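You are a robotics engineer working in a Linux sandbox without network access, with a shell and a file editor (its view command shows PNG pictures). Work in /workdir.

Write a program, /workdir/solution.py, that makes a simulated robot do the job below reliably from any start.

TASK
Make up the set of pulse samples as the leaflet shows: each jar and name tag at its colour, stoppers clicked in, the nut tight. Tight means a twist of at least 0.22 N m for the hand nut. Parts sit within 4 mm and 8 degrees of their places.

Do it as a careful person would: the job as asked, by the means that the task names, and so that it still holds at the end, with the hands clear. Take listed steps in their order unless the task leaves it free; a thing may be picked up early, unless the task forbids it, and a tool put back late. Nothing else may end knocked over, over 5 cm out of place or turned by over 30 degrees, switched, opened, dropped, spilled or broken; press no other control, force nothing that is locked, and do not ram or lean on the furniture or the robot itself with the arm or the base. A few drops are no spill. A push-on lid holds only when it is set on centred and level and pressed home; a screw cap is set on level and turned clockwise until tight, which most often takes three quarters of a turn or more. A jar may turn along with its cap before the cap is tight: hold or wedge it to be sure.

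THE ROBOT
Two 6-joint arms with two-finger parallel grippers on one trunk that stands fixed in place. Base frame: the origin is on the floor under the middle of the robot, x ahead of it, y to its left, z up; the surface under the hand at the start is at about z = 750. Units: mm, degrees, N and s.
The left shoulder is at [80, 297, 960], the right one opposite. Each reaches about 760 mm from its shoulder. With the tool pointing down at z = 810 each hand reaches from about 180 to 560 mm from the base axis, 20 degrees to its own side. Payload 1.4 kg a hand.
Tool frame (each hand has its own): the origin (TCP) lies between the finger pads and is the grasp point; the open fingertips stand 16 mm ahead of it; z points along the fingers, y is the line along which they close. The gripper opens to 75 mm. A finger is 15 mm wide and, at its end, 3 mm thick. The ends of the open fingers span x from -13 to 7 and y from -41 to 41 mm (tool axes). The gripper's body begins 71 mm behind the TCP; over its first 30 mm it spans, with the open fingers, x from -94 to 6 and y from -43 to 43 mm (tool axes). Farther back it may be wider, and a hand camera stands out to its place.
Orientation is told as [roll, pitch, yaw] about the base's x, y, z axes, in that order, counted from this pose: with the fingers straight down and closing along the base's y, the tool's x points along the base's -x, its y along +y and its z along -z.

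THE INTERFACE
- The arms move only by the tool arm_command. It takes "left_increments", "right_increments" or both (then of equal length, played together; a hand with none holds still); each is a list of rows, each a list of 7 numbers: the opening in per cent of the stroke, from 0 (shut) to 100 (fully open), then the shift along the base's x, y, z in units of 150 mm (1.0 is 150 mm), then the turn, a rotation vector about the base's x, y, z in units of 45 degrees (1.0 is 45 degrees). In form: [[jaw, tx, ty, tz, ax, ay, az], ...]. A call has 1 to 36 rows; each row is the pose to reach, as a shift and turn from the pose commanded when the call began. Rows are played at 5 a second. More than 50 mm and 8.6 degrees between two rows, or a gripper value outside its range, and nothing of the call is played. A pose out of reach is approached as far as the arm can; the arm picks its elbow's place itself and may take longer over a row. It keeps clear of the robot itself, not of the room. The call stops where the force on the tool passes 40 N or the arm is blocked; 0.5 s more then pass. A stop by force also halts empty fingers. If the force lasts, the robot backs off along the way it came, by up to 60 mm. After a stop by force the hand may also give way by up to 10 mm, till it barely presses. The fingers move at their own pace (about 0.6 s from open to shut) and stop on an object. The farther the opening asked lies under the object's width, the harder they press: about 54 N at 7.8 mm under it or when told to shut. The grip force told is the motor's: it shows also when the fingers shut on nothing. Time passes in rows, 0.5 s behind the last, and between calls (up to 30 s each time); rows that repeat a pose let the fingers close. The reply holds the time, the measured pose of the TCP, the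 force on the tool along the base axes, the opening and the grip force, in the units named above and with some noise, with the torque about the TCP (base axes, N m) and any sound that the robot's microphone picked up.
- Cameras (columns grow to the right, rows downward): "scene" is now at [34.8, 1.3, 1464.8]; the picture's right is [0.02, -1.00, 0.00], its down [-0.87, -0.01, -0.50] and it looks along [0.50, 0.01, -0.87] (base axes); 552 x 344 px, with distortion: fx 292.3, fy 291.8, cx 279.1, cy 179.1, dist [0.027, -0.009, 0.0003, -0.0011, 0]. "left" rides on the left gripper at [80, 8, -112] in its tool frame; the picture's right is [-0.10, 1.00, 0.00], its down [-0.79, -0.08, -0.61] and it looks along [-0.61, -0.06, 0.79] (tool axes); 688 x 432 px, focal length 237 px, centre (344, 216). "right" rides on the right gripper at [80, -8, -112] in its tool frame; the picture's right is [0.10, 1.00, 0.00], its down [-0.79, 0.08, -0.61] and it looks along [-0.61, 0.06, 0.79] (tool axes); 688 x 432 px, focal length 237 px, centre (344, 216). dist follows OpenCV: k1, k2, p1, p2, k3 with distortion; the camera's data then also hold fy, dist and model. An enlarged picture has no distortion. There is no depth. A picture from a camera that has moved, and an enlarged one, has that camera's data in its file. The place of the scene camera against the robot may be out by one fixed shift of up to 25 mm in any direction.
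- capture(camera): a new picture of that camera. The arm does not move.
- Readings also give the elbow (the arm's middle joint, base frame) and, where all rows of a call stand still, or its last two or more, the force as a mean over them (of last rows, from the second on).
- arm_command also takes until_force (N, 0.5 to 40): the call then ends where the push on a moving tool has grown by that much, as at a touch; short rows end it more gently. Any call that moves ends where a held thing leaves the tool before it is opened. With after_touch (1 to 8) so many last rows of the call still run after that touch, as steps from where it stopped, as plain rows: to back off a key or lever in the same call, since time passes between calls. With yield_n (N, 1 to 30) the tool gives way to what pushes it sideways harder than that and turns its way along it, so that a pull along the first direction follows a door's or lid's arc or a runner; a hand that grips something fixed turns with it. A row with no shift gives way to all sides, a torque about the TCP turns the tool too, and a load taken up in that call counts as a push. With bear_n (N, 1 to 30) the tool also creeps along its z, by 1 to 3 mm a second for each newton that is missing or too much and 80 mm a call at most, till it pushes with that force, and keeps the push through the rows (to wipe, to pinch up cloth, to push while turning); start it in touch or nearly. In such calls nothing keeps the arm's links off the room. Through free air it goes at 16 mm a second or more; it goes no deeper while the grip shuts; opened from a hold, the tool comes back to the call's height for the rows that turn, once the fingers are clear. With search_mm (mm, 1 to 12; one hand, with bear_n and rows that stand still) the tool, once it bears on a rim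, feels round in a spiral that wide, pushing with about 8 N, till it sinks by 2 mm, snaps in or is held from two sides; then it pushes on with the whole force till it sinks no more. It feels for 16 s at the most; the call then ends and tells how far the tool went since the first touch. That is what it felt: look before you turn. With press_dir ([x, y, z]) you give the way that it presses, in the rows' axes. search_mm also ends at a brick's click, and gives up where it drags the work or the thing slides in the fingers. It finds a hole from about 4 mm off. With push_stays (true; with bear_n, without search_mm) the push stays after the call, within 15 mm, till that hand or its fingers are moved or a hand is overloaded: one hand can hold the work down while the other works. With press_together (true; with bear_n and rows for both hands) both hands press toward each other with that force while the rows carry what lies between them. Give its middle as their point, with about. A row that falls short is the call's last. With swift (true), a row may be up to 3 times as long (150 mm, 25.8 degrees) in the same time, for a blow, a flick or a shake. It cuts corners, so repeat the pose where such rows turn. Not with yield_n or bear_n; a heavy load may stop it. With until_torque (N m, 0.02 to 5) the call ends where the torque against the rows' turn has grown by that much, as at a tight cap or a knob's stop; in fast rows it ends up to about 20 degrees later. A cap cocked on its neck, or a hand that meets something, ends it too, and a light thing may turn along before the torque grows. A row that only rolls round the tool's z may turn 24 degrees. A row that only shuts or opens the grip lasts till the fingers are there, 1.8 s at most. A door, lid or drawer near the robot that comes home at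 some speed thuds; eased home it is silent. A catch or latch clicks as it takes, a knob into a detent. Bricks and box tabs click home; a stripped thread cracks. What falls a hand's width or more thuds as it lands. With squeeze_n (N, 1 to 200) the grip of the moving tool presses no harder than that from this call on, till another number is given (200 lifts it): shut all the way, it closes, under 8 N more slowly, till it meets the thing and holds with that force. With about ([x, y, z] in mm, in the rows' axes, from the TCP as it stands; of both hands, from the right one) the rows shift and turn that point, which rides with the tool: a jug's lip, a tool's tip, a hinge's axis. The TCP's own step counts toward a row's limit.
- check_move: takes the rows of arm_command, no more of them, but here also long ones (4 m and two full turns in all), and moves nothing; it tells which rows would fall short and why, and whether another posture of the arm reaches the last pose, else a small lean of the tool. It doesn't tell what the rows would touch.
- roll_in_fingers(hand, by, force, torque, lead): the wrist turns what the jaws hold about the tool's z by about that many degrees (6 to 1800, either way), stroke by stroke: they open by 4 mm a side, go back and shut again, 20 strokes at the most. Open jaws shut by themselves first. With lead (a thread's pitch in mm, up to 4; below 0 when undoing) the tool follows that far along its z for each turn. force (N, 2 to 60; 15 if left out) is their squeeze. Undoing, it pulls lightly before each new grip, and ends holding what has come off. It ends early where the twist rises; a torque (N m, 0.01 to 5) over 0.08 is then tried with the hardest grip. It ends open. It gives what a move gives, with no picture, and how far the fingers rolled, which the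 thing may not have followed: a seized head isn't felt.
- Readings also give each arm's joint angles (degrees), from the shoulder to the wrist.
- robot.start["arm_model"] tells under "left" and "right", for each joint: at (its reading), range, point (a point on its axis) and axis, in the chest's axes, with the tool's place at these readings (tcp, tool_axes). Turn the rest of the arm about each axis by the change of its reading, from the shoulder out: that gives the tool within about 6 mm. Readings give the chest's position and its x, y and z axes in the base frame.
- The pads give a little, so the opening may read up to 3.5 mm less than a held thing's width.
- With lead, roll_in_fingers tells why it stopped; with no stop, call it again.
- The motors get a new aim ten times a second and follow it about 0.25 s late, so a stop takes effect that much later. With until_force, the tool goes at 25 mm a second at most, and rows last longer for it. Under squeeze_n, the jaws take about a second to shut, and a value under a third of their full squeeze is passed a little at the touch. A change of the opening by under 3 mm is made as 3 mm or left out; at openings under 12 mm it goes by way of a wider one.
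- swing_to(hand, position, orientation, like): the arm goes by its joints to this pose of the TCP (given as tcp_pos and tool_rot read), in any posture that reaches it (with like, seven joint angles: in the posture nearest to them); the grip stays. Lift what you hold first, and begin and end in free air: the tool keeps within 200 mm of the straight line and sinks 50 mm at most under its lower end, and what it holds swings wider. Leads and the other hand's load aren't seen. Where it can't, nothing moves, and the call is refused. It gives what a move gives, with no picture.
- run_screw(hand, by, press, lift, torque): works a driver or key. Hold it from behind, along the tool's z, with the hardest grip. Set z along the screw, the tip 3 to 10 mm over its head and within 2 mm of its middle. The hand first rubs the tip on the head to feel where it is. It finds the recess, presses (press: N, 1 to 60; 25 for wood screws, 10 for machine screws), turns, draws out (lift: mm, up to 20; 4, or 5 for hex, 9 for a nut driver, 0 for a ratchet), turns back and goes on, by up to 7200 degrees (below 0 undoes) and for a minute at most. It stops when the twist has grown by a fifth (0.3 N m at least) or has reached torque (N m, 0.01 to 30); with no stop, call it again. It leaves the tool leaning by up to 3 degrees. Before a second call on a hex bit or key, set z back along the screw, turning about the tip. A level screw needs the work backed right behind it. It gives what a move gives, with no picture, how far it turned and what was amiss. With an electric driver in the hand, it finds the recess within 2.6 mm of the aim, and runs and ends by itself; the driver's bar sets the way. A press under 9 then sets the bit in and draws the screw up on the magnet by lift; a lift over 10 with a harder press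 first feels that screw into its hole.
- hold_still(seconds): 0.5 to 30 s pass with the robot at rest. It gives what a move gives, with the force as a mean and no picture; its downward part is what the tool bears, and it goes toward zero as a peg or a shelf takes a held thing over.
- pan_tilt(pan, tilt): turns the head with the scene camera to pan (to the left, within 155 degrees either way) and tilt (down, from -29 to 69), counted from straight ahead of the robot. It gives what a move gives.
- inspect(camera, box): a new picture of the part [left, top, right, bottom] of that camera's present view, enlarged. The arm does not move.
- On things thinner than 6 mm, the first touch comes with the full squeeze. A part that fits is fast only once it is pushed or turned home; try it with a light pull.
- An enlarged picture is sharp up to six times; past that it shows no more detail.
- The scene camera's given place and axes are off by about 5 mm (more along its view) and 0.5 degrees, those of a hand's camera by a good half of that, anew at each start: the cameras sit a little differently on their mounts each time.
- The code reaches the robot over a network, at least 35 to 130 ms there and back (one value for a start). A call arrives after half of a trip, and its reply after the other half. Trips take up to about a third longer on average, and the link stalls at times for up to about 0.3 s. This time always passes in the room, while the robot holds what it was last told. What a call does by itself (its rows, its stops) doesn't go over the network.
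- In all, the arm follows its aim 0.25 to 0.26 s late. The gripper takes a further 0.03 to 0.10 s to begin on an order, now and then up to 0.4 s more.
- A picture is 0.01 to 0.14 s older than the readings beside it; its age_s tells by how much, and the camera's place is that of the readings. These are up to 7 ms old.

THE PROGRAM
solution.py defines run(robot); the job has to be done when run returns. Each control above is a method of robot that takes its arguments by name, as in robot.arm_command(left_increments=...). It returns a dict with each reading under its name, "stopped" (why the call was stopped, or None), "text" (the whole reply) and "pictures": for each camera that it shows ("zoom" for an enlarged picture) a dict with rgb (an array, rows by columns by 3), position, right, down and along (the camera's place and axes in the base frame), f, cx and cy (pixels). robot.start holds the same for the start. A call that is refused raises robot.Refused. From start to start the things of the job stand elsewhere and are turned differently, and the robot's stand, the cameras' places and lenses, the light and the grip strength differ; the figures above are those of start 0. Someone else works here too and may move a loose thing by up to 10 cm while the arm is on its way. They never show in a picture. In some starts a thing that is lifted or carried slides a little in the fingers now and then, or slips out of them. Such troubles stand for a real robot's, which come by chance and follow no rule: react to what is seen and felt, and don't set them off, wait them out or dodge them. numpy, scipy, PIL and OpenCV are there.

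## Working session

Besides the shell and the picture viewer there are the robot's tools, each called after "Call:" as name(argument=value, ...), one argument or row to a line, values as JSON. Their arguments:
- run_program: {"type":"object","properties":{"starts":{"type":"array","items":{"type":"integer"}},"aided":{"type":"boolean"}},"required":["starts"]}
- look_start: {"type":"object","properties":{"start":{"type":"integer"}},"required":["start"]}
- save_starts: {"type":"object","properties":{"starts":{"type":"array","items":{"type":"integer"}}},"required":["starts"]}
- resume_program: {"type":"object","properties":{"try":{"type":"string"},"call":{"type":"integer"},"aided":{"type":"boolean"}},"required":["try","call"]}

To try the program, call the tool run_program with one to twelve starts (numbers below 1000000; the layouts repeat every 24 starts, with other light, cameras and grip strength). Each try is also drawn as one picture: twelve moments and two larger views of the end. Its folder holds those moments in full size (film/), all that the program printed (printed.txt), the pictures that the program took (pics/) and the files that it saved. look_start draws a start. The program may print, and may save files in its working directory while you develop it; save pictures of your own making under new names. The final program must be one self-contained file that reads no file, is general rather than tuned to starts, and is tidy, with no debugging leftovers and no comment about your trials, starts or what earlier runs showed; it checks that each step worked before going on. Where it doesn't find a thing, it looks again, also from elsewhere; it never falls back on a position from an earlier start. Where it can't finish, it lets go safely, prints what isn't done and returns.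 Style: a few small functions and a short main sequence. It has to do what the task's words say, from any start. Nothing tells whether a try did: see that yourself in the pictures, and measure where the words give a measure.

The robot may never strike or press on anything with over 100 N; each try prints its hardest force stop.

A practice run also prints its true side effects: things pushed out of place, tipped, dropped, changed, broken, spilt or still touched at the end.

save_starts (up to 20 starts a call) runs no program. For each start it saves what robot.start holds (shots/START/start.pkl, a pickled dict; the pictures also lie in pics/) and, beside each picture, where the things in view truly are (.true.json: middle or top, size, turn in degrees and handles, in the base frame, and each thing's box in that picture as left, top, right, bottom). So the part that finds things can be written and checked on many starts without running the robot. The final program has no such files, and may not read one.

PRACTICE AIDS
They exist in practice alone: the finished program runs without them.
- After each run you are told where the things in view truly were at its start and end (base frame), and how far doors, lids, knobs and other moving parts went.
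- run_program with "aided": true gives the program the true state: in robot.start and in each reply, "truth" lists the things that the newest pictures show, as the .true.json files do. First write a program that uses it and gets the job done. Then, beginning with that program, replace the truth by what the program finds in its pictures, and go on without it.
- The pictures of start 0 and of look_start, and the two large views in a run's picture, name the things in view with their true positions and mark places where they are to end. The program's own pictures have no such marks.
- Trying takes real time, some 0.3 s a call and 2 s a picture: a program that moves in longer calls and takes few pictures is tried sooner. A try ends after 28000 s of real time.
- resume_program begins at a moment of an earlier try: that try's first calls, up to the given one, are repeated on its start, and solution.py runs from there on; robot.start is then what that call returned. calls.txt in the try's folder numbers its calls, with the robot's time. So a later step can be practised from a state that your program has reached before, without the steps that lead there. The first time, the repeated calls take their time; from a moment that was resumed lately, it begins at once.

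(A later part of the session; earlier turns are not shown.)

```bash
cd /workdir; cat src/a_base.py src/b_z_parts.py
```

```text
"""Makes up the pulse sample set: jars, stoppers, name tags, keeper bar and hand nut.

Lengths are in mm and poses are 4x4 matrices. The pose of a part is that of the middle of its foot.
Each arm is calibrated by looking at the tray, and every grasp and fit is steered by its hand camera.
"""
from contextlib import suppress

import cv2
import numpy as np
from scipy.optimize import least_squares

TABLE = 750.0
TRAY_TOP = 769.5
COLOURS = ("black", "red", "green", "yellow", "white", "orange")
POCKET_Y = dict(zip(COLOURS, (182.0, 116.0, 50.0, -50.0, -116.0, -182.0)))
SLOT_X, SLOT_FLOOR, POCKET_FLOOR, BAR_TOP = -46.0, -12.0, -12.0, 64.0
RGB = dict(black=(52, 53, 55), red=(150, 50, 46), green=(62, 128, 62), yellow=(185, 152, 32),
           white=(195, 195, 190), orange=(190, 95, 35), wood=(165, 130, 72), flank=(100, 80, 38),
           mat=(85, 103, 91), slot=(55, 38, 15), brown=(92, 66, 56), finger=(35, 35, 35))
PAD = 10.0  # the spot of the pads that is laid on a part lies this far ahead of the TCP
REACH = 750.0  # no hand gets at a part that stands farther from its shoulder
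RELAY_COST = 10.0  # what setting a part down on its way costs in a plan
TIGHT, PITCH = 0.22, 1.25  # N m; mm a turn
DOWN = np.diag([-1.0, 1.0, -1.0, 1.0])
DEG = np.pi / 180


def DEBUG(*a):
    print(*a)


class Trouble(Exception):
    """A step that did not work."""


# ---------------------------------------------------------------- geometry

def pose(shift=(0, 0, 0), turn=(0, 0, 0)):
    """The pose with this shift and rotation vector."""
    result = np.eye(4)
    result[:3, :3] = cv2.Rodrigues(np.array(turn, float))[0]
    result[:3, 3] = shift
    return result


def at(x=0.0, y=0.0, z=0.0, yaw=0.0):
    return pose((x, y, z), (0, 0, yaw))


def rotvec(matrix):
    r = matrix[:3, :3]
    axis = np.array([r[2, 1] - r[1, 2], r[0, 2] - r[2, 0], r[1, 0] - r[0, 1]]) / 2
    sine = np.linalg.norm(axis)
    return axis * np.arctan2(sine, (np.trace(r) - 1) / 2) / max(sine, 1e-12)


def yaw_of(matrix):
    return np.arctan2(matrix[1, 0], matrix[0, 0])


def inverse(matrix):
    return np.linalg.inv(matrix)


def apply(matrix, points):
    return np.asarray(points, float) @ matrix[:3, :3].T + matrix[:3, 3]


def gap(start, goal):
    """The shift and rotation vector that lead from one pose to another, in the outer frame."""
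    return np.r_[goal[:3, 3] - start[:3, 3], rotvec(goal[:3, :3] @ start[:3, :3].T)]


def moved(start, step):
    result = pose(start[:3, 3] + step[:3], step[3:])
    result[:3, :3] = result[:3, :3] @ start[:3, :3]
    return result


def raised(matrix, height):
    return at(z=height) @ matrix


def withdrawn(tool, height):
    """A tool pose raised within the plane of its fingers, so that they keep clear of what lies between them."""
    way = np.array([0, 0, 1]) - tool[2, 1] * tool[:3, 1]
    return pose(way * height / way[2]) @ tool


def frame(axes, origin):
    """The pose whose axes come nearest to these three rounded ones."""
    u, _, v = np.linalg.svd(np.transpose(axes))
    result = pose(origin)
    result[:3, :3] = u @ v
    return result


def to_angles(matrix):
    r = matrix @ DOWN
    return np.degrees([np.arctan2(r[2, 1], r[2, 2]), -np.arcsin(r[2, 0]), yaw_of(r)])


def pointing(position, heading, tilt):
    """A tool pose whose fingers point down, tilted forward along the heading."""
    return at(*position, heading) @ pose(turn=(0, -tilt, 0)) @ DOWN


def solid(where, half_x, half_y, radius, top):
    """An obstacle: an upright block with round corners that reaches up to top over a pose."""
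    return [*where[:2, 3], yaw_of(where), half_x, half_y, radius, where[2, 3] + top]


def distances(solids, points):
    """The distance of each point (rows) from each obstacle (columns); below zero inside it."""
    x, y, yaw, half_x, half_y, radius, top = np.transpose(solids)
    dx, dy = points[:, :1] - x, points[:, 1:2] - y
    beside = np.hypot(np.maximum(np.abs(dx * np.cos(yaw) + dy * np.sin(yaw)) - half_x, 0),
                      np.maximum(np.abs(dy * np.cos(yaw) - dx * np.sin(yaw)) - half_y, 0)) - radius
    return np.maximum(beside, points[:, 2:] - top)


# ---------------------------------------------------------------- the parts

class Part:
    """A part of the set. Its class tells its shape, how it is held and how it is fitted."""

    round, zoom, aim_zoom, weight = True, 2.8, 2.0, 0.0
    leeway, slack, fussy, stand_off, steady, creep, plain = 1.8, 2, 2, (0, 0, 0), True, 0.5, 0.55
    roughly = (0,)  # turns (degrees) to try when looking for it

    def __init__(self, name, colour, home):
        self.name, self.colour, self.home = name, colour, home
        self.pose, self.fallen, self.handled, self.done = None, None, False, False

    def outline(self, eye, close, held):
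        return turned_outline(self.profile, eye, close)

    def solids(self, where):
        return [solid(where, 0, 0, radius, top) for radius, top in self.tiers]

    def grip(self, tilt, heading=0.0, lean=0.0, along=0.0):
        """The tool's pose in the part's frame, with the pads on the part and the fingertips over its ledge."""
        turn = pose(turn=(0, -lean * DEG, 0)) @ pointing((0, 0, 0), heading * DEG, tilt * DEG) @ at(z=-PAD)
        tips = apply(turn, [(x, side * (self.width / 2 + self.play), 16) for x in (-7, 6) for side in (1, -1)])
        return at(0, along, max(self.waist, self.ledge + 1.7 - tips[:, 2].min())) @ turn

    def grips(self, side):
        """The ways to hold it, each after its cost."""
        return [(abs(tilt - 15) ** 1.5 / 12, self.grip(tilt))
                for tilt in (15, 10, 20, 5, 25, 0, 30, 35, 40, -15, 44, 48, 52, 55)]

    def underside(self):
        """Points round its foot."""
        _, _, _, half_x, half_y, radius, _ = self.solids(np.eye(4))[0]
        return np.array([(x, y, 0) for x in (-half_x - radius, 0, half_x + radius)
                         for y in np.linspace(-1, 1, int(half_y) // 10 + 3) * (half_y + radius)])

    def stand(self, where):
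        """What it is kept on, as obstacles."""
        return []

    def find(self, view, guess, reach):
        """Its pose, standing within reach of a guess, and a score for how clear it is; by its colour from afar."""
        poses = around(guess, span(reach, 2), span(reach, 2), turns=[(0, 0, turn * DEG) for turn in self.roughly])
        face, pixel = view.face(self.colour), view.scale(guess[:3, 3])
        where, _ = best_of(view, self.outline(apply(inverse(guess), view.eye), False, False), poses, face)
        outline = self.outline(apply(inverse(where), view.eye), False, False)
        spread = (5, 5, 0.03, 0.02, 0.02, 0.01 if self.round else 5)
        where, _, _ = fit(view, outline, where, spread, (2 + 1.5 * pixel, 2 + 0.6 * pixel, 2), face)
        return where, best_of(view, outline, where[None], face)[1]

    def locate(self, view, guess, spread, poses, held=False):
        """Its pose in a close view, fitted from the likeliest of these poses, and the share of its edges that show."""
        score = scores(view, self.outline(apply(inverse(guess), view.eye), True, held), poses)
        pixel, found = view.scale(guess[:3, 3]), []
        corners = poses @ np.transpose([(0, self.width / 2, 0, 1), (0, -self.width / 2, self.height, 1)])
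        places = view.pixels(corners.transpose(0, 2, 1)[..., :3])
        while len(found) < 10 and score.max() > -1:
            start = poses[score.argmax()]
            score[np.linalg.norm(places - places[score.argmax()], axis=2).max(1) < 1.3 * pixel] = -1
            outline = self.outline(apply(inverse(start), view.eye), True, held)
            where, share, _ = fit(view, outline, guess, spread, (2 + 1.2 * pixel, 2 + 0.6 * pixel, 3, 2.5), start=start)
            drift = gap(np.eye(4), inverse(guess) @ where) / np.repeat([1, DEG], 3) / spread
            found.append((share + 0.5 * scores(view, outline, where[None])[0] - 0.004 * drift @ drift, where, share))
        return max(found, key=lambda entry: entry[0])[1:]

    def spot(self, view, guess, reach):
        """Its pose and score in a close view, where it stands upright within reach of a guess."""
        turns = [(0, 0, turn * DEG / 2) for turn in self.roughly]
        poses = around(guess, span(reach, 2), span(reach, 2), span(4, 2), turns)
        return self.locate(view, guess, (8, 8, 1, 0.1, 0.1, 0.01 if self.round else 8), poses)


class Jar(Part):
    tiers, width, height, foot = ((22.5, 50), (18, 62)), 45, 62, 0
    rank, clear, room = 3, 0.28, 14
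    waist, ledge, play, entry, weight, leeway = 35, 0, 7, 12, 0.8, 5

    def outline(self, eye, close, held):
        toward = np.arctan2(eye[1], eye[0]) / DEG
        rims = [arc((0, 0, height), 22.5, 36, toward - 72, toward + 72) for height in (29.5, 45.2)]
        rims[0][:, 2], rims[1][:, 2] = (0, 0, -1), (0, 0, 1)
        mouth = [arc((0, 0, 62), 18.25, 48), arc((0, 0, 62), 14.5, 40)] if close else []
        return np.concatenate([*rims, *mouth, flanks(22.5, 30.5, 44.4, eye), flanks(22.5, 31, 44, eye)])


class FallenJar(Part):
    """A jar on its side. Its own frame is level, in the middle of the band, with y toward the mouth."""

    round, roughly = False, (-8, 0, 8)
    width, height, foot = 45, 22.5, 22.5
    clear, room = 0.35, 14
    waist, ledge, play, entry, weight, leeway = -2, -21, 7, 0, 0.8, 3
    lie = pose((0, -37.4, 0), (-90 * DEG, 0, 0))  # the jar's pose in this frame

    def __init__(self, jar):
        super().__init__("fallen " + jar.name, jar.colour, jar.home)
        self.jar = jar

    def outline(self, eye, close, held):
        edges = self.jar.outline(apply(inverse(self.lie), eye), False, held) @ self.lie[:3, :3].T
        return edges + [self.lie[:3, 3], (0, 0, 0), (0, 0, 0)]

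    def solids(self, where):
        return [solid(where, 22.5, 38, 0, 22.5)]

    def underside(self):
        return np.concatenate([super().underside() + (0, 0, 22.5), super().underside() - (0, 0, 22.5)])

    def grips(self, side):
        return [(abs(lean) / 8 + abs(tilt) / 15, self.grip(tilt, heading, lean)) for lean in (0, 20, -20, 30, -30)
                for tilt in (0, 15, 30, -30, -35, -40) for heading in ((90,) if tilt < 0 else (90, -90))]

    def filling(self, view, where):
        """How surely the picture shows beans, and not the mat, where they would be at this pose."""
        spots = view.pixels(apply(where, [(x, y, z) for x in (-9, 0, 9) for y in (-30, -25) for z in (-12, 0, 12)]))
        mat = np.median(view.sample(view.pixels(apply(where, arc((0, 0, -self.foot), 70, 36)[:, 0]))[None])[0], 0)
        return np.tanh(contrast(view.sample(spots[None]) - mat) / 0.25).mean()

    def find(self, view, guess, reach):
        found = [Part.find(self, view, guess @ at(yaw=yaw * DEG), reach) for yaw in range(0, 180, 20)]
        where, score = max(found, key=lambda entry: entry[1])
        return max(where, where @ at(yaw=np.pi), key=lambda way: self.filling(view, way)), score


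class Stopper(Part):
    profile = ((13.2, 0.5), (13.9, 1.6), (13.9, 9), (18.25, 9), (18.25, 12.5), (10.9, 12.8), (10.9, 26.8), (8.1, 29.6))
    tiers, width, height, foot = ((18.5, 13), (10.8, 30)), 21.6, 30, 0
    rank, clear, room, plain = 2, 0.55, 10, 0.33
    waist, ledge, play, entry, slack = 22, 13.5, 7, 9, 3.5


class Nut(Part):
    profile = ((9, 0), (9, 5.6), (17.65, 5.6), (17.65, 14.6), (16.85, 15.7))
    tiers, width, height, foot = ((17.5, 16),), 35, 16, 0
    rank, clear, room = 4, 0.35, 10
    waist, ledge, play, entry, slack, fussy = 10.5, 1.5, 7, 10, 4, 10

    def outline(self, eye, close, held):
        edges = turned_outline(self.profile, eye, close)
        if not close:
            return edges
        return np.concatenate([edges[edges[:, 0, 2] != 14.6], arc((0, 0, 15.7), 4.2, 36, outward=-1)])


class Tag(Part):
    round, roughly = False, (-8, 0, 8)
    width, height, foot = 44, 36, 4
    rank, clear, room = 1, 0.5, 1
    waist, ledge, play, entry, leeway, steady, creep = 27, 14, 5, 12, 3, False, 1.3

    def outline(self, eye, close, held):
        edges = block_outline((-2.5, -21.4, 0.7 if held else 14), (2.5, 21.4, 35.3), eye, 1, close and not held)
        return edges if held else edges[edges[:, 0, 2] > 14.1]

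    def solids(self, where):
        return [solid(where, 2.5, 22, 0, 36)]

    def stand(self, where):
        return [solid(where, 20, 33, 0, 13)]


class Bar(Part):
    round, roughly, zoom, aim_zoom = False, (-1, 0, 1), 1.2, 1.1
    width, height, foot = 40, 10, 14
    rank, clear, room = 0, 0.4, 0
    waist, ledge, play, entry, weight, leeway, fussy, stand_off = 3.5, -13.4, 5, 28, 1.0, 1, 1, (55, 0, 6)

    def outline(self, eye, close, held):
        holes = [arc((0, y, 10), 13.4, 24, outward=-1) for y in POCKET_Y.values()]
        return np.concatenate([block_outline((-20, -212, 0), (20, 212, 10), eye, 7, close), *holes,
                               arc((0, 0, 10), 4.9, 16, outward=-1)])

    def solids(self, where):
        return [solid(where, 20, 212, 0, 10)]

    def grips(self, side):
        return sorted([(tilt ** 2 / 250 + lean / 8 + max(lean - 14, 0) * 1.5 + along / 15,
                        self.grip(tilt, -90 * side, lean, along * side))
                       for tilt in (10, 20, 30) for lean in (0, 8, 11, 14, 17, 20, 23)
                       for along in (0, 25, 50, 133, 149)], key=lambda entry: entry[0])

    def stand(self, where):
        return [solid(where @ at(y=y), 30, 7, 0, 6) for y in (-82, 82)]
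```

```bash
cd /workdir; cat src/b_vision.py
```

```text
# ---------------------------------------------------------------- pictures

def shade(name):
    return np.log(np.array(RGB[name]) + 12.0)


def tint(colours):
    return colours @ (np.eye(3) - 1 / 3).astype(colours.dtype)


def log_colour(picture):
    return cv2.GaussianBlur(np.log(picture["rgb"].astype(np.float32) + 12), (0, 0), 0.7)


def balance_of(picture):
    """What has to be added to a picture's log colour to give the mat its proper colour."""
    offsets = shade("mat") - log_colour(picture)[::4, ::4].reshape(-1, 3)
    greenish = offsets[np.abs(offsets @ [1, -1, 0] - 0.06) < 0.13]
    return np.median(greenish, 0) if len(greenish) > 100 else np.zeros(3)


def camera_pose(picture):
    return frame([picture["right"], picture["down"], picture["along"]], picture["position"])


def project(lens, points):
    """Pixels of points given in the camera's frame."""
    x, y = np.moveaxis(points[..., :2] / np.maximum(points[..., 2:], 1.0), -1, 0)
    if "dist" in lens:
        k1, k2, p1, p2, k3 = lens["dist"]
        r = np.minimum(x * x + y * y, 2.5)
        g = 1 + k1 * r + k2 * r ** 2 + k3 * r ** 3
        x, y = x * g + 2 * p1 * x * y + p2 * (r + 2 * x * x), y * g + p1 * (r + 2 * y * y) + 2 * p2 * x * y
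    return np.stack([x * lens["f"] + lens["cx"], y * lens.get("fy", lens["f"]) + lens["cy"]], -1) - 0.5


def enlarge(robot, camera, middle, zoom):
    """An enlarged picture around a point given in the camera's frame."""
    lens = robot.start["pictures"][camera]
    size = np.array(lens["rgb"].shape[1::-1])
    half = size / zoom / 2
    centre = np.clip(project(lens, middle), half, size - half)
    box = [int(round(v)) for v in np.r_[centre - half, centre + half]]
    return robot.inspect(camera=camera, box=box)["pictures"]["zoom"]


def finger_back(z):
    """How far the wedge of a finger reaches along the tool's x."""
    return np.interp(z, [-48, -35, -14, 16], [-94, -68, -38, -7])


def finger_thickness(z):
    return np.interp(z, [-48, -12, 16], [22, 7, 2.5])


class View:
    """A picture in log colour with its camera's pose; for a hand camera also the tool's pose and opening."""

    def __init__(self, picture, camera, balance=0.0, tool=None, opening=0.0):
        self.lens, self.camera, self.tool, self.opening = picture, camera, tool, opening
        self.image = (log_colour(picture) + balance).astype(np.float32)
        self.eye, self.inward, self.faces, self.screens = camera[:3, 3], inverse(camera), {}, []

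    def face(self, colour):
        """A map of how far each pixel has this colour, in light or in shade."""
        if colour not in self.faces:
            seen, wanted = tint(self.image), tint(shade(colour)).astype(np.float32)
            light = self.image.mean(-1) - shade("mat").mean()
            if colour == "black":
                member = np.exp(-((seen - wanted) ** 2).sum(-1) / 0.03) * np.clip((-0.2 - light) / 0.25, 0, 1)
            elif colour == "white":
                member = np.interp(np.linalg.norm(seen - wanted, axis=-1), [0.05, 0.12], [1, 0])
                member = np.maximum(member * np.clip((0.4 + light) / 0.25, 0, 1), member ** 0.3 * (light > 0.4))
            else:
                along = seen @ wanted / (wanted @ wanted)
                across = ((seen - along[..., None] * wanted) ** 2).sum(-1) / (wanted @ wanted + 0.1)
                member = np.exp(-across / 0.06) * np.interp(along, [0.5, 0.7, 1.8, 2.2], [0, 1, 1, 0])
            self.faces[colour] = member.astype(np.float32)
        return self.faces[colour]

    def pixels(self, points):
        return project(self.lens, apply(self.inward, points))

    def scale(self, point):
        """Pixels to the millimetre at a point."""
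        return self.lens["f"] / max(apply(self.inward, point)[2], 30.0)

    def sample(self, pixels, image=None):
        image = self.image if image is None else image
        grid = pixels.astype(np.float32)
        return cv2.remap(image, grid[..., 0], grid[..., 1], cv2.INTER_LINEAR, borderMode=cv2.BORDER_REPLICATE)

    def mind(self, solids, point):
        """Notes the round obstacles that may hide what lies about a point."""
        near = distances(solids, np.linspace(self.eye, point, 12)).min(0) < 35
        self.screens = solids[near & (solids[:, 4] == 0)]

    def shows(self, points):
        """Which points are inside the picture and behind neither an obstacle nor the gripper."""
        pixels = self.pixels(points)
        seen = (pixels > 3).all(-1) & (pixels < np.array(self.image.shape[1::-1]) - 4).all(-1)
        seen &= apply(self.inward, points)[..., 2] > 20
        if len(self.screens):
            spots = np.linspace(self.eye, points, 32)[2:-1].reshape(-1, 3)
            seen &= distances(self.screens, spots).reshape(29, len(points), -1).min((0, 2)) > 1.5
        if self.tool is not None:
            eye, ends = apply(inverse(self.tool), self.eye), apply(inverse(self.tool), points)
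            for level in (-90, -75, -62, -50, -40, -30, -22, -15, -8, -2, 4, 9, 13, 17):
                share = (level - eye[2]) / np.maximum(ends[..., 2] - eye[2], 1e-3)
                x, y, _ = np.moveaxis(eye + share[..., None] * (ends - eye), -1, 0)
                side = np.abs(y) - self.opening / 2
                solid = (side > 1.5) & (side < finger_thickness(level) + 3) if level > -60 else side < 25
                seen &= ~(solid & (share < 1) & (x < 8) & (x > finger_back(level) - 2))
        return seen


# ---------------------------------------------------------------- outlines and their fit

def arc(centre, radius, count, first=0.0, last=360.0, outward=1):
    """Edge points, each with its tangent and the way out of the face that it bounds."""
    angle = np.radians(first + (last - first) * (np.arange(count) + 0.5) / count)
    ray = np.c_[np.cos(angle), np.sin(angle), 0 * angle]
    return np.stack([np.array(centre) + radius * ray, np.cross([0, 0, 1], ray), outward * ray], 1)


def line(first, last, outward, count):
    first, along = np.array(first, float), np.subtract(last, first)
    return np.array([(first + along * (k + 0.5) / count, along / np.linalg.norm(along), outward)
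                     for k in range(count)])


def between(edges, inside, outside):
    """Edges with the change of colour that is to be met across them."""
    change = np.broadcast_to(shade(outside) - shade(inside), (len(edges), 1, 3))
    return np.concatenate([edges, change], 1)


def flanks(radius, low, high, eye):
    """The two upright edges of a cylinder as an eye sees it."""
    toward, spread = np.arctan2(eye[1], eye[0]), np.arccos(min(radius / np.hypot(*eye[:2]), 1))
    rays = [np.array([np.cos(angle), np.sin(angle), 0]) for angle in (toward - spread, toward + spread)]
    return np.concatenate([line(radius * ray + [0, 0, low], radius * ray + [0, 0, high], ray, int(high - low) // 2 + 1)
                           for ray in rays])


def turned_outline(profile, eye, creases):
    """The silhouette, or all edges in sight, of a turned body with this profile of (radius, height) pairs."""
    corners = np.array([(0, 0), *profile, (0, profile[-1][1])], float)
    steps = np.diff(corners, axis=0)
    normals = steps[:, ::-1] * [1, -1] / np.linalg.norm(steps, axis=1)[:, None]
    parts = [flanks(r, low + 0.5, high - 0.5, eye) for (r, low), (s, high) in zip(profile, profile[1:]) if r == s]
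    for (radius, height), (outward, upward) in zip(profile, normals[:-1] + normals[1:]):
        parts.append(arc((0, 0, height), radius, int(3 * radius), outward=outward))
        parts[-1][:, 2, 2] = upward
    edges = np.concatenate(parts)
    beside = edges[:, 0] + 0.25 * edges[:, 2]
    rays = (beside - eye) / np.linalg.norm(beside - eye, axis=1)[:, None]
    spots = beside + np.arange(-35, 0.1 if creases else 35, 0.5)[:, None, None] * rays
    inside = np.hypot(spots[..., 0], spots[..., 1]) < np.interp(spots[..., 2], *corners[1:-1].T[::-1], 0, 0)
    return edges[~inside.any(0)]


def block_outline(low, high, eye, corner, creases):
    """The silhouette, or all edges in sight, of a block between two corners; the edges' ends are left out."""
    bounds, parts = np.array([low, high], float), []
    facing = [eye < bounds[0], eye > bounds[1]]
    for axis, (a, b) in enumerate(((1, 2), (0, 2), (0, 1))):
        length = high[axis] - low[axis] - 2 * corner
        for i, j in np.ndindex(2, 2):
            if 0 < int(facing[i][a]) + int(facing[j][b]) < 2 + creases and length > 0:
                ends, outward = bounds + [[corner], [-corner]], np.zeros(3)
                ends[:, a], ends[:, b], outward[[a, b]] = bounds[i, a], bounds[j, b], (2 * i - 1, 2 * j - 1)
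                parts.append(line(*ends, outward, int(2.5 * length ** 0.6)))
    return np.concatenate(parts)


def tray_outline():
    parts = [between(line((34.4, -212, 0), (34.4, 212, 0), (1, 0, 0), 50), "wood", "mat"),
             between(line((-60.9, -212, -0.9), (-60.9, 212, -0.9), (-1, 0, 0), 60), "wood", "flank")]
    for colour, y in POCKET_Y.items():
        parts += [between(arc((0, y, 0), 30.85, 48), colour, "wood"),
                  between(arc((0, y, 0.1), 25.15, 24), "wood", colour)]
        for s in (1, -1):
            x, end = SLOT_X + 3.2 * s, y + 22.85 * s
            parts += [between(line((x, y - 20, -0.7), (x, y + 20, -0.7), (s, 0, 0), 10), "slot", "wood"),
                      between(line((-48, end, -0.7), (-44, end, -0.7), (0, s, 0), 3), "slot", "wood")]
    parts += [between(line((-52, 221.8 * s, -0.5), (26, 221.8 * s, -0.5), (0, s, 0), 16), "wood", "mat")
              for s in (1, -1)]
    return np.concatenate(parts)


def finger_outline():
    """The outline of the fully opened fingers, in the tool's frame."""
    parts = []
    for s in (1, -1):
        parts += [line((5.5, 40.9 * s, 14), (5.5, 45.1 * s, -9.5), (0, s, 0), 14),
                  line((5.5, 46.1 * s, -13.1), (5.3, 57.2 * s, -39.3), (0, s, 0), 14),
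                  line((5.5, 39.3 * s, 15.9), (5.5, 40.2 * s, 15.9), (0, 0, 1), 4),
                  line((-8.7, 38.1 * s, 14.6), (-37, 39.6 * s, -13.4), (0, -s, 0), 14)]
    return between(np.concatenate(parts), "finger", "mat")


TRAY = tray_outline()


def drawn(view, outline, where):
    """Pixels, outward normals in the picture and visibility of an outline at a pose."""
    points = apply(where, outline[:, 0])
    pixels = view.pixels(points)
    along, out = (view.pixels(points + 0.1 * outline[:, k] @ where[:3, :3].T) - pixels for k in (1, 2))
    normals = np.c_[along[:, 1], -along[:, 0]]
    normals *= np.sign((normals * out).sum(1, keepdims=True)) / (np.linalg.norm(normals, axis=1)[:, None] + 1e-12)
    return pixels, normals, view.shows(points)


def likeness(change, wanted):
    """How much of the wanted change of colour a change holds, less what it holds besides."""
    size = np.linalg.norm(wanted, axis=-1)
    along = (change * wanted).sum(-1) / size
    return (along - np.sqrt(np.maximum((change ** 2).sum(-1) - along ** 2, 0))) / size


def contrast(change):
    return np.sqrt((change ** 2).sum(-1) + 5 * (tint(change) ** 2).sum(-1))


def stepping_out(change, inner, outer):
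    """How well a change of colour fits the edge of a face, given how far either side has the face's colour."""
    return np.tanh(contrast(change) / 0.45) * inner * (1 - 0.5 * outer)


def find_edges(view, pixels, normals, wanted, reach, face=None):
    """Where the edge lies along each normal, and whether it is a clear one.

    An edge is a step out of a face, given a map of its colour; else the wanted change of colour; else any step.
    """
    steps = np.arange(-2 * int(reach + 3), 2 * int(reach + 3) + 1) / 2
    spots = pixels[:, None] + steps[:, None] * normals[:, None]
    profile = view.sample(spots)
    change = profile[:, 6:] - profile[:, :-6]
    if face is not None:
        member = view.sample(spots, face)
        score = stepping_out(change, member[:, :-6], member[:, 6:])
    elif wanted.size:
        score = np.minimum(likeness(change, wanted), 1.2)
    else:
        score = contrast(change)
        score = np.tanh(score / 0.16 - 0.3) * (score == cv2.dilate(score, np.ones((1, 7))))
    best = np.argmax(score * (1 - 0.3 * (steps[3:-3] / reach) ** 2), 1)
    rows = np.arange(len(best))
    slope = (np.diff(np.exp(profile), axis=1) * change[rows, best][:, None]).sum(2)
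    middles = steps[:-1] + 0.25
    weight = np.maximum(slope, 0) ** 2 * (np.abs(middles - steps[best + 3][:, None]) < 2.1)
    return (weight * middles).sum(1) / (weight.sum(1) + 1e-9), score[rows, best] > 0.2


def fit(view, outline, guess, spread, reaches=(8, 5, 3, 2), face=None, start=None):
    """The pose at which an outline lies on the picture's edges, and the share and number of points that do.

    spread tells how far each of the guess's six freedoms may be off (mm, degrees), in the thing's own axes.
    """
    stiffness = (0.5 / (np.array(spread, float) * [1, 1, 1, DEG, DEG, DEG])) ** 2
    where, good, seen = guess if start is None else start, np.zeros(0), np.zeros(0)
    for reach in reaches:
        pixels, normals, seen = drawn(view, outline, where)
        if seen.sum() < 10:
            return guess, 0.0, 0
        offset, clear = find_edges(view, pixels[seen], normals[seen], outline[seen, 3:], reach, face)
        targets = (pixels[seen] + offset[:, None] * normals[seen])[clear]
        normals, points = normals[seen][clear], outline[seen, 0][clear]
        for _ in range(4):
            now = view.pixels(apply(where, points))
            error = ((targets - now) * normals).sum(1)
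            pull = np.transpose([((view.pixels(apply(where, points + 0.1 * axis)) - now) * normals).sum(1) * 10
                                 for axis in np.eye(3)])
            rows = np.c_[pull, np.cross(points, pull)]
            weight = 1 / (1 + (error / (0.25 * reach)) ** 2) ** 2
            drift = inverse(guess) @ where
            step = np.linalg.solve(rows.T @ (rows * weight[:, None]) + np.diag(stiffness),
                                   rows.T @ (error * weight) - stiffness * np.r_[drift[:3, 3], rotvec(drift)])
            where = where @ pose(step[:3], step[3:])
        good = np.abs(error) < 0.45 * reach
    return where, good.sum() / max(seen.sum(), 36), int(good.sum())


def scores(view, outline, poses, face=None):
    """How well an outline lies on the picture's edges at each of these poses."""
    middle = poses[len(poses) // 2]
    _, normals, seen = drawn(view, outline, middle)
    if seen.sum() < 10:
        return np.zeros(len(poses))
    keep = np.flatnonzero(seen)[::seen.sum() // (240 if outline.shape[1] > 3 else 80) + 1]
    pixels = view.pixels(outline[keep, 0] @ poses[:, :3, :3].transpose(0, 2, 1) + poses[:, None, :3, 3])
    offset = normals[keep] * max(1.7, 1.3 * view.scale(middle[:3, 3]))
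    inner, outer = pixels - offset, pixels + offset
    change = view.sample(outer) - view.sample(inner)
    if face is not None:
        return stepping_out(change, view.sample(inner, face), view.sample(outer, face)).mean(1)
    if outline.shape[1] > 3:
        return np.clip(likeness(change, outline[keep, 3]), 0, 0.6).mean(1)
    along = offset[:, ::-1] * [1, -1]
    grain = contrast(view.sample(pixels + along) - view.sample(pixels - along))
    return np.tanh((contrast(change) - grain) / 0.25).mean(1)


def best_of(view, outline, poses, face=None):
    """The one of these poses at which an outline lies best on the picture's edges, and its score."""
    score = scores(view, outline, poses, face)
    return poses[score.argmax()], score.max()


def around(guess, xs=(0,), ys=(0,), zs=(0,), turns=((0, 0, 0),)):
    """Poses on a grid round a guess, in its own axes."""
    shifts = np.stack(np.meshgrid(xs, ys, zs, indexing="ij"), -1).reshape(-1, 3)
    poses = np.repeat([pose(turn=turn) for turn in turns], len(shifts), 0)
    poses[:, :3, 3] = np.tile(shifts, (len(turns), 1))
    return guess @ poses


def span(half, step):
    return np.arange(-(half // step), half // step + 1) * step


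def swivel(view, outline, guess, reach):
    """The guess, turned about the camera by up to reach degrees to where the outline matches best."""
    grid, found = span(reach, 160 / view.lens["f"]) * DEG, []
    for roll in span(reach, 1.5) * DEG:
        turns = np.array([pose(turn=(a, b, roll)) for a in grid for b in grid])
        found.append(best_of(view, outline, view.camera @ turns @ view.inward @ guess))
    return max(found, key=lambda entry: entry[1])[0]


def shuffle(view, outline, guess):
    """The guess, moved over the table to where the outline matches best."""
    turns = [(0, 0, turn * DEG) for turn in span(3, 1)]
    return best_of(view, outline, around(guess, span(20, 2), span(20, 2), turns=turns))[0]
```

```bash
cd /workdir; cat src/f_plan.py src/h_nut.py src/i_main.py; cat tmp/r243.py tmp/data.py tmp/showfit.py tmp/ed.py
```

```text
# ---------------------------------------------------------------- planning

def gripper_points(opening):
    """Points on the outside of the fingers, the gripper's body and its camera, in the tool's frame."""
    points = [(x, side * (opening / 2 + thickness), z) for z in np.linspace(-60, 16, 20) for side in (1, -1)
              for x in np.linspace(max(finger_back(z), -94), 6, int((6 - finger_back(z)) / 9) + 2)
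              for thickness in (0, finger_thickness(z))]
    points += [(x, y, -62) for x in np.linspace(-94, 6, 9) for y in np.linspace(-45, 45, 9)]
    points += [(x, y, z) for x in (-94, 8) for y in np.linspace(-45, 45, 7) for z in (-85, -110, -135)]
    points += [(x, y, z) for x, z in ((25, -122), (45, -120), (68, -117), (80, -110), (91, -103), (106, -123))
               for y in (-22, -8, 8, 22)]
    return np.array(points)


def strain(arm, tool):
    """How awkward a pose is for the arm; infinite where it, or the air over it, is out of reach."""
    joints, short = arm.solve(tool)
    if short > 0.1 or (np.minimum(joints - arm.limits[:, 0], arm.limits[:, 1] - joints) < 2 * DEG).any():
        return np.inf
    above, short = arm.solve(raised(tool, np.clip(865 - tool[2, 3], 25, 45)), joints)
    elbow = min(joints[2], above[2]) / DEG
    if short > 0.1 or elbow < 22:
        return np.inf
    repeats = sum(np.abs(gap(tool, failed) / np.repeat([15, 12 * DEG], 3)).max() < 1 for failed in arm.failures)
    return max(45 - elbow, 0) ** 2 / 10 + (joints[5] / DEG / 60) ** 2 + 6 * repeats


def crowding(solids, points):
    """The cost of how near these points come to the obstacles and the table; infinite if they touch."""
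    room = np.r_[distances(solids, points).min(0), points[:, 2].min() - TABLE + 0.5]
    return np.inf if room.min() < 1 else (np.maximum(8 - room, 0) ** 2).sum() / 5


def stance(arm, part, grip, where, solids, points):
    """The cost of holding a part at a pose, and that pose; a round part that stands is turned as suits best."""
    best, free = (np.inf, where), part.round or where[2, 2] < 0.5
    near = solids[distances(solids, np.array([[*where[:2, 3], 0]]))[0] < 200]
    near = near if len(near) else solids[:1]
    facing = arm.heading(where[:3, 3]) - yaw_of(where @ grip @ DOWN)
    sightline = np.linspace(arm.mount[:3, 3], (0, 0, PAD), 14)[:-2]
    for turn in (0, 15, -15, 30, -30, 45, -45, 60, -60, 80, -80, 100, -100) if free else (0,):
        turned = moved(where, np.r_[np.zeros(5), free * (facing + turn * DEG)])
        cost = crowding(near, apply(turned @ grip, points))
        cost += (distances(near, apply(turned @ grip, sightline)).min(1) <= 0).sum() ** 2
        if cost + (turn / 70) ** 2 < best[0]:
            best = min(best, (cost + strain(arm, turned @ grip), turned), key=lambda entry: entry[0])
    return best


def best_carry(bench, part, start, goal, limit=np.inf):
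    """The cheapest way to take a part from one pose to another: (cost, arm, grip, start, goal), or None."""
    solids, points, best = bench.solids(part), gripper_points(part.width + 2 * part.play), None
    for arm in bench.arms:
        for cost, grip in part.grips(arm.side):
            cost, ends = cost * (part.fussy if bench.on_tray(goal) else 1), []
            for where in (goal, start):
                if cost < limit:
                    more, turned = stance(arm, part, grip, where, solids, points)
                    cost, ends = cost + more, [turned] + ends
            if cost < limit:
                limit, best = cost, (cost, arm, grip, *ends)
    return best


def free_spot(bench, x, y):
    """The roomy place on the table that is nearest to a point."""
    spots = table_grid(TABLE, 4.0)[bench.free(60)]
    return at(*spots[np.linalg.norm(spots[:, :2] - (x, y), axis=1).argmin()])


def rests(bench, part):
    """Places where a part may be set down between two holds."""
    if isinstance(part, Tag):
        slots = [bench.tray @ tag.home for tag in bench.tags]
        return [slot for slot in slots if distances(bench.solids(), raised(slot, 20)[None, :3, 3]).min() > 3]
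    if isinstance(part, FallenJar):
        spot = free_spot(bench, 350, np.copysign(350, part.pose[1, 3]))
        return [spot @ at(z=part.foot, yaw=yaw * DEG) for yaw in range(0, 360, 30)]
    return [free_spot(bench, 300, 0), free_spot(bench, 330, np.clip(part.pose[1, 3], -150, 150))] if part.round else []


def plan(bench, part):
    """The next carry for a part: to its place or, where that is awkward, to a rest on the way; None if there is none.

    The place for a fallen jar is one on the table, upright.
    """
    goal = bench.tray @ part.home
    if isinstance(part, FallenJar):
        goal = free_spot(bench, 480, np.copysign(430, part.pose[1, 3])) @ inverse(part.lie)
    best = best_carry(bench, part, part.pose, goal)
    limit = best[0] - RELAY_COST if best else np.inf
    for rest in rests(bench, part) if limit > 0 else []:
        if np.linalg.norm(gap(rest, part.pose)[:2]) > 50 and np.linalg.norm(gap(rest, goal)[:3]) > 5:
            first = best_carry(bench, part, part.pose, rest, limit)
            second = first and best_carry(bench, part, rest, goal, limit - first[0])
            if second:
                limit, best = first[0] + second[0], first
    return best and best[1:]


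# ---------------------------------------------------------------- tightening

def sweep(arm, grip, where):
    """The headings, in clockwise order, from which an arm can hold the nut on its post."""
    headings = arm.heading(where[:3, 3]) + np.radians(range(90, -91, -10))
    return [heading for heading in headings if strain(arm, at(*where[:3, 3], heading) @ grip) < 9]


def wind(arm, grip, where, heading, step, **options):
    """Takes the tool round the upright axis of a pose to a heading, by step degrees a row."""
    first, path, joints = yaw_of(arm.tool() @ inverse(grip)), [], arm.joints
    for turn in np.linspace(first, heading, int(abs(heading - first) / (step * DEG)) + 2)[1:]:
        joints = arm.solve(at(*where[:3, 3], turn) @ grip, joints)[0]
        path.append(joints)
    return arm.follow(path, **options)


def wring(arm, grip, where, first):
    """Turns on in small steps from a heading; returns the wrist's twist once that is well over the one asked for."""
    for heading in first - np.radians(range(6, 60, 3)):
        twist = wind(arm, grip, where, heading, 1, free=False)[arm.name + "_wrist_torque"][2]
        DEBUG('   wring', round((first - heading) / DEG), twist)
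        if twist > 2.3 * TIGHT:
            return twist
    return None


def run_down(bench, arm, grip, first, last):
    """Turns the nut stroke by stroke; returns the twist at which it is tight on the bar."""
    nut, resisted, twist = bench.nut, False, None
    where = take_hold(bench, arm, nut, grip, at(*nut.pose[:3, 3], first))
    for _ in range(int(3600 * DEG / (first - last)) + 4):
        if resisted:
            twist, resisted = wring(arm, grip, where, first), False
        else:
            resisted = wind(arm, grip, raised(where, -1), last, 8, free=False, until_torque=1.5 * TIGHT)["stopped"]
        where = raised(where, PITCH * (yaw_of(arm.tool() @ inverse(grip)) - first) / (360 * DEG))
        DEBUG('   stroke', round(yaw_of(arm.tool() @ inverse(grip)) / DEG), [0], gap(where, arm.tool() @ inverse(grip))[:3])
        arm.open_to(nut.width + 2 * nut.play)
        wind(arm, grip, raised(where, 1), first, 8)
        view = close_up(bench, arm, apply(where, (0, 0, nut.height / 2)), nut.zoom, nut)
        seen, share = nut.locate(view, where, (0.5, 0.5, 3, 1, 1, 0.01), around(where, zs=span(4, 1)))
        if share > 0.5:
            where = raised(where, 0.6 * gap(where, seen)[2])
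        nut.home = at(z=where[2, 3] - TRAY_TOP)
        DEBUG('   height', where[2, 3] - TRAY_TOP - BAR_TOP)
        if twist and where[2, 3] > TRAY_TOP + BAR_TOP + 3:
            raise Trouble("the nut jams over the bar")
        if twist:
            return twist
        shut(arm, nut)
    raise Trouble("the nut does not get tight")


def tighten(bench):
    """Screws the nut down with the arm that can turn it farthest."""
    grip = bench.nut.grip(15)
    sweeps = [(arm, sweep(arm, grip, bench.nut.pose)) for arm in bench.arms]
    arm, headings = max(sweeps, key=lambda entry: len(entry[1]))
    if len(headings) < 4:
        raise Trouble("no hand can turn the nut")
    try:
        return run_down(bench, arm, grip, headings[0], headings[-1])
    finally:
        let_go(arm, bench.nut)


# ---------------------------------------------------------------- the job

def prepare(bench):
    """Finds the tray and the parts, and calibrates both arms."""
    bench.survey()
    tray = bench.tray
    for arm in bench.arms:
        calibrate(arm, tray)
    bench.survey()
    if np.linalg.norm(gap(tray, bench.tray)[:3]) > 4:
        raise Trouble("the tray has been moved")


def line_up(bench, parts):
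    """The parts still to be fitted, the nearest round ones first; the stoppers, all alike, are dealt out likewise."""
    def remoteness(where):
        return np.inf if where is None else min(np.linalg.norm(where[:2, 3] - arm.points[0, :2]) for arm in bench.arms)

    todo = [part for part in parts if not part.done]
    if parts is bench.stoppers:
        for part, where in zip(todo[::-1], sorted((part.pose for part in todo), key=remoteness)):
            part.pose = where
    return sorted(todo, key=lambda part: remoteness(part.pose) if part.round else 0)


def fit_next(bench, parts):
    """Fits the first of these parts that a hand can get at, by way of rests where need be."""
    if bench.lost():
        bench.look_around()
    for part in line_up(bench, parts):
        for _ in range(5):
            thing = part.fallen or part
            way = thing.pose is not None and plan(bench, thing)
            if not way:
                break
            carry(bench, thing, *way)
            if part.done:
                return
    raise Trouble("not found or not in reach: " + ", ".join(part.name for part in parts if not part.done))


def persist(bench, step, *arguments):
    """Does a step; after a failure it looks over the bench anew and tries again."""
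    for attempt in range(6):
        try:
            if attempt:
                bench.survey()
            return step(bench, *arguments)
        except bench.setbacks as trouble:
            print("Setback:", trouble)
            DEBUG("SETBACK", trouble)
    raise Trouble("too many setbacks")


def assemble(bench):
    """The leaflet's steps, in their order."""
    for parts in (bench.jars, bench.stoppers, bench.tags, [bench.bar], [bench.nut]):
        while not all(part.done for part in parts):
            persist(bench, fit_next, parts)
    twist = persist(bench, tighten)
    print(f"The set is made up; the wrist read {twist:.2f} N m against the nut.")


def run(robot):
    bench = Bench(robot)
    try:
        persist(bench, prepare)
        assemble(bench)
    except Trouble:
        print("Not done:", ", ".join([part.name for part in bench.parts if not part.done] + ["tightening the nut"]))
    for arm in bench.arms:
        with suppress(*bench.setbacks):
            arm.park()
import sys; sys.path.insert(0,'/workdir'); sys.path.insert(0,'/workdir/tmp')
from resurvey import *
from ck import ck
import time
core.DEBUG=lambda *a: print(*a) if 'green jar' in str(a) else None
run='050_start243'
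b=surveyed(run)
c=ck('051_start243'); b.arms=c.arms
for a in b.arms: a.parked=True
for j in b.jars:
    j.handled=True; j.done=j.colour!='green'
for first in (237,246,261,276):
    b.head.robot=Replay(run,first); b.survey()
    g=b.jars[2]; t=time.time(); way=plan(b,g.fallen)
    print('fallen',g.fallen.pose[:3,3],yaw_of(g.fallen.pose)/DEG,time.time()-t)
    if way:
        arm,grip,start,goal=way; tool=start@grip
        print(arm.name,tool[:3,3],to_angles(tool),arm.solve(tool)[0]/DEG,'->',goal[:3,3])
        up=arm.nearest(raised(tool,950-tool[2,3]),55); print(up[:3,3],arm.solve(up)[0]/DEG,arm.solve(up)[1])
print(b.arms[0].limits/DEG)
import sys,glob,pickle,cv2,numpy as np
sys.path.insert(0,'/workdir')
from core import *
from mont import mont
np.set_printoptions(precision=2,suppress=True,linewidth=200)
def load(n):
    f=glob.glob(f'/workdir/runs/01[01]_start{n}/survey.pkl')[0]
    tray,views,truth=pickle.load(open(f,'rb'))
    things={}
    for t in truth:
        if not t: continue
        for th in (t['things'] if isinstance(t,dict) else t):
            things[(th['name'],tuple(th['centre']))]=th
    return tray,[View(l,c,balance_of(views[0][0])) for l,c in views],list(things.values())
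class Fake:
    Refused=KeyError
    def __init__(s,n=0): s.start=pickle.load(open(f'/workdir/shots/{n}/start.pkl','rb'))
def overlay(view,part,where,held=False,size=260,mm=50,text=''):
    im=view.lens['rgb'][...,::-1].copy()
    c=view.pixels(apply(where,(0,0,part.height/2))); s=view.scale(where[:3,3]); k=size/(2*mm*s)
    M=np.array([[k,0,size/2-k*c[0]],[0,k,size/2-k*c[1]]]); out=cv2.warpAffine(im,M,(size,size),flags=cv2.INTER_CUBIC)
    px,n,seen=drawn(view,part.outline(apply(inverse(where),view.eye),held),where)
    for p,ok in zip(px*k+M[:,2],seen): cv2.circle(out,tuple(int(round(x*8)) for x in p),6,(255,0,255) if ok else (255,255,0),-1,cv2.LINE_AA,3)
    cv2.putText(out,text,(2,12),0,0.42,(255,255,255),1,cv2.LINE_AA)
    return out
def bench_of(n):
    tray,views,th=load(n); b=Bench(Fake(n%24)); b.tray=tray; b.read(views[0],views[1:]); return b,views,th
import core
_tt=core.table_top
def _t2(v):
    g=table_grid(0,4.0); return _tt(v)&~((g[...,0]<270)&(g[...,1]<-580))
core.table_top=_t2
def state(n):
    st=pickle.load(open('/workdir/tmp/state%s.pkl'%('a' if n<36 else 'b'),'rb'))[0][n]
    b=Bench(Fake(n%24)); b.tray,b.table,b.leaflet=st[:3]
    for p,w in zip(b.parts,st[3]): p.pose=w
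    return b
def replay(run,n,name='left'):
    """(call, commanded joints, measured joints, wrench, reply) for each arm_command of an arm"""
    LOG,FITS=pickle.load(open(f'/workdir/runs/{run}/log.pkl','rb'))
    a=Arm(Fake(n%24),name); a.robot=None
    import json
    cmd=a.chain(a.aim)[0]; out=[]
    for k,f,kw,rep in LOG:
        if f=='swing_to' and kw['hand']==name: cmd=from_angles(kw['position'],kw['orientation']); a.note(rep)
        if f=='arm_command' and name+'_increments' in kw:
            cmd=moved(cmd,np.array(kw[name+'_increments'][-1][1:])*np.repeat([150,45*DEG],3)); a.note(rep)
            qc=a.unchain(cmd,a.joints)[0]
            out.append((k,qc,a.joints.copy(),np.r_[rep[name+'_force'],rep[name+'_wrist_torque']],a.chain(a.joints)[1],rep,kw))
            if rep['stopped']: cmd=a.chain(a.joints)[0]
    return out,FITS
def view_of(f):
    lens=dict(f['lens'],rgb=cv2.imdecode(f['png'],1)); return View(lens,f['camera'],f['balance'],f['tool'],f['opening'])

def from_angles(position, angles):
    roll, pitch, yaw = np.radians(angles)
    return at(*position, yaw) @ pose(turn=(0, pitch, 0)) @ pose(turn=(roll, 0, 0)) @ DOWN


import sys; sys.path.insert(0,'/workdir'); sys.path.insert(0,'/workdir/tmp')
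import pickle,cv2,numpy as np
ims=[]
for a in sys.argv[1:]:
    run,n=a.split(':'); LOG,F=pickle.load(open(f'/workdir/runs/{run}/log.pkl','rb'))
    f=[f for f in F if f['n']==int(n)][0]
    im=cv2.resize(cv2.imdecode(f['png'],1)[...,::-1],(620,390)).copy(); cv2.putText(im,a,(4,16),0,.5,(0,255,255)); ims.append(im)
while len(ims)%2: ims.append(0*ims[0])
cv2.imwrite('/workdir/tmp/a.png',np.vstack([np.hstack(ims[i:i+2]) for i in range(0,len(ims),2)]))
def sub(f,a,b):
    f='/workdir/src/'+f
    t=open(f).read(); assert t.count(a)==1,(f,a,t.count(a)); open(f,'w').write(t.replace(a,b))
```

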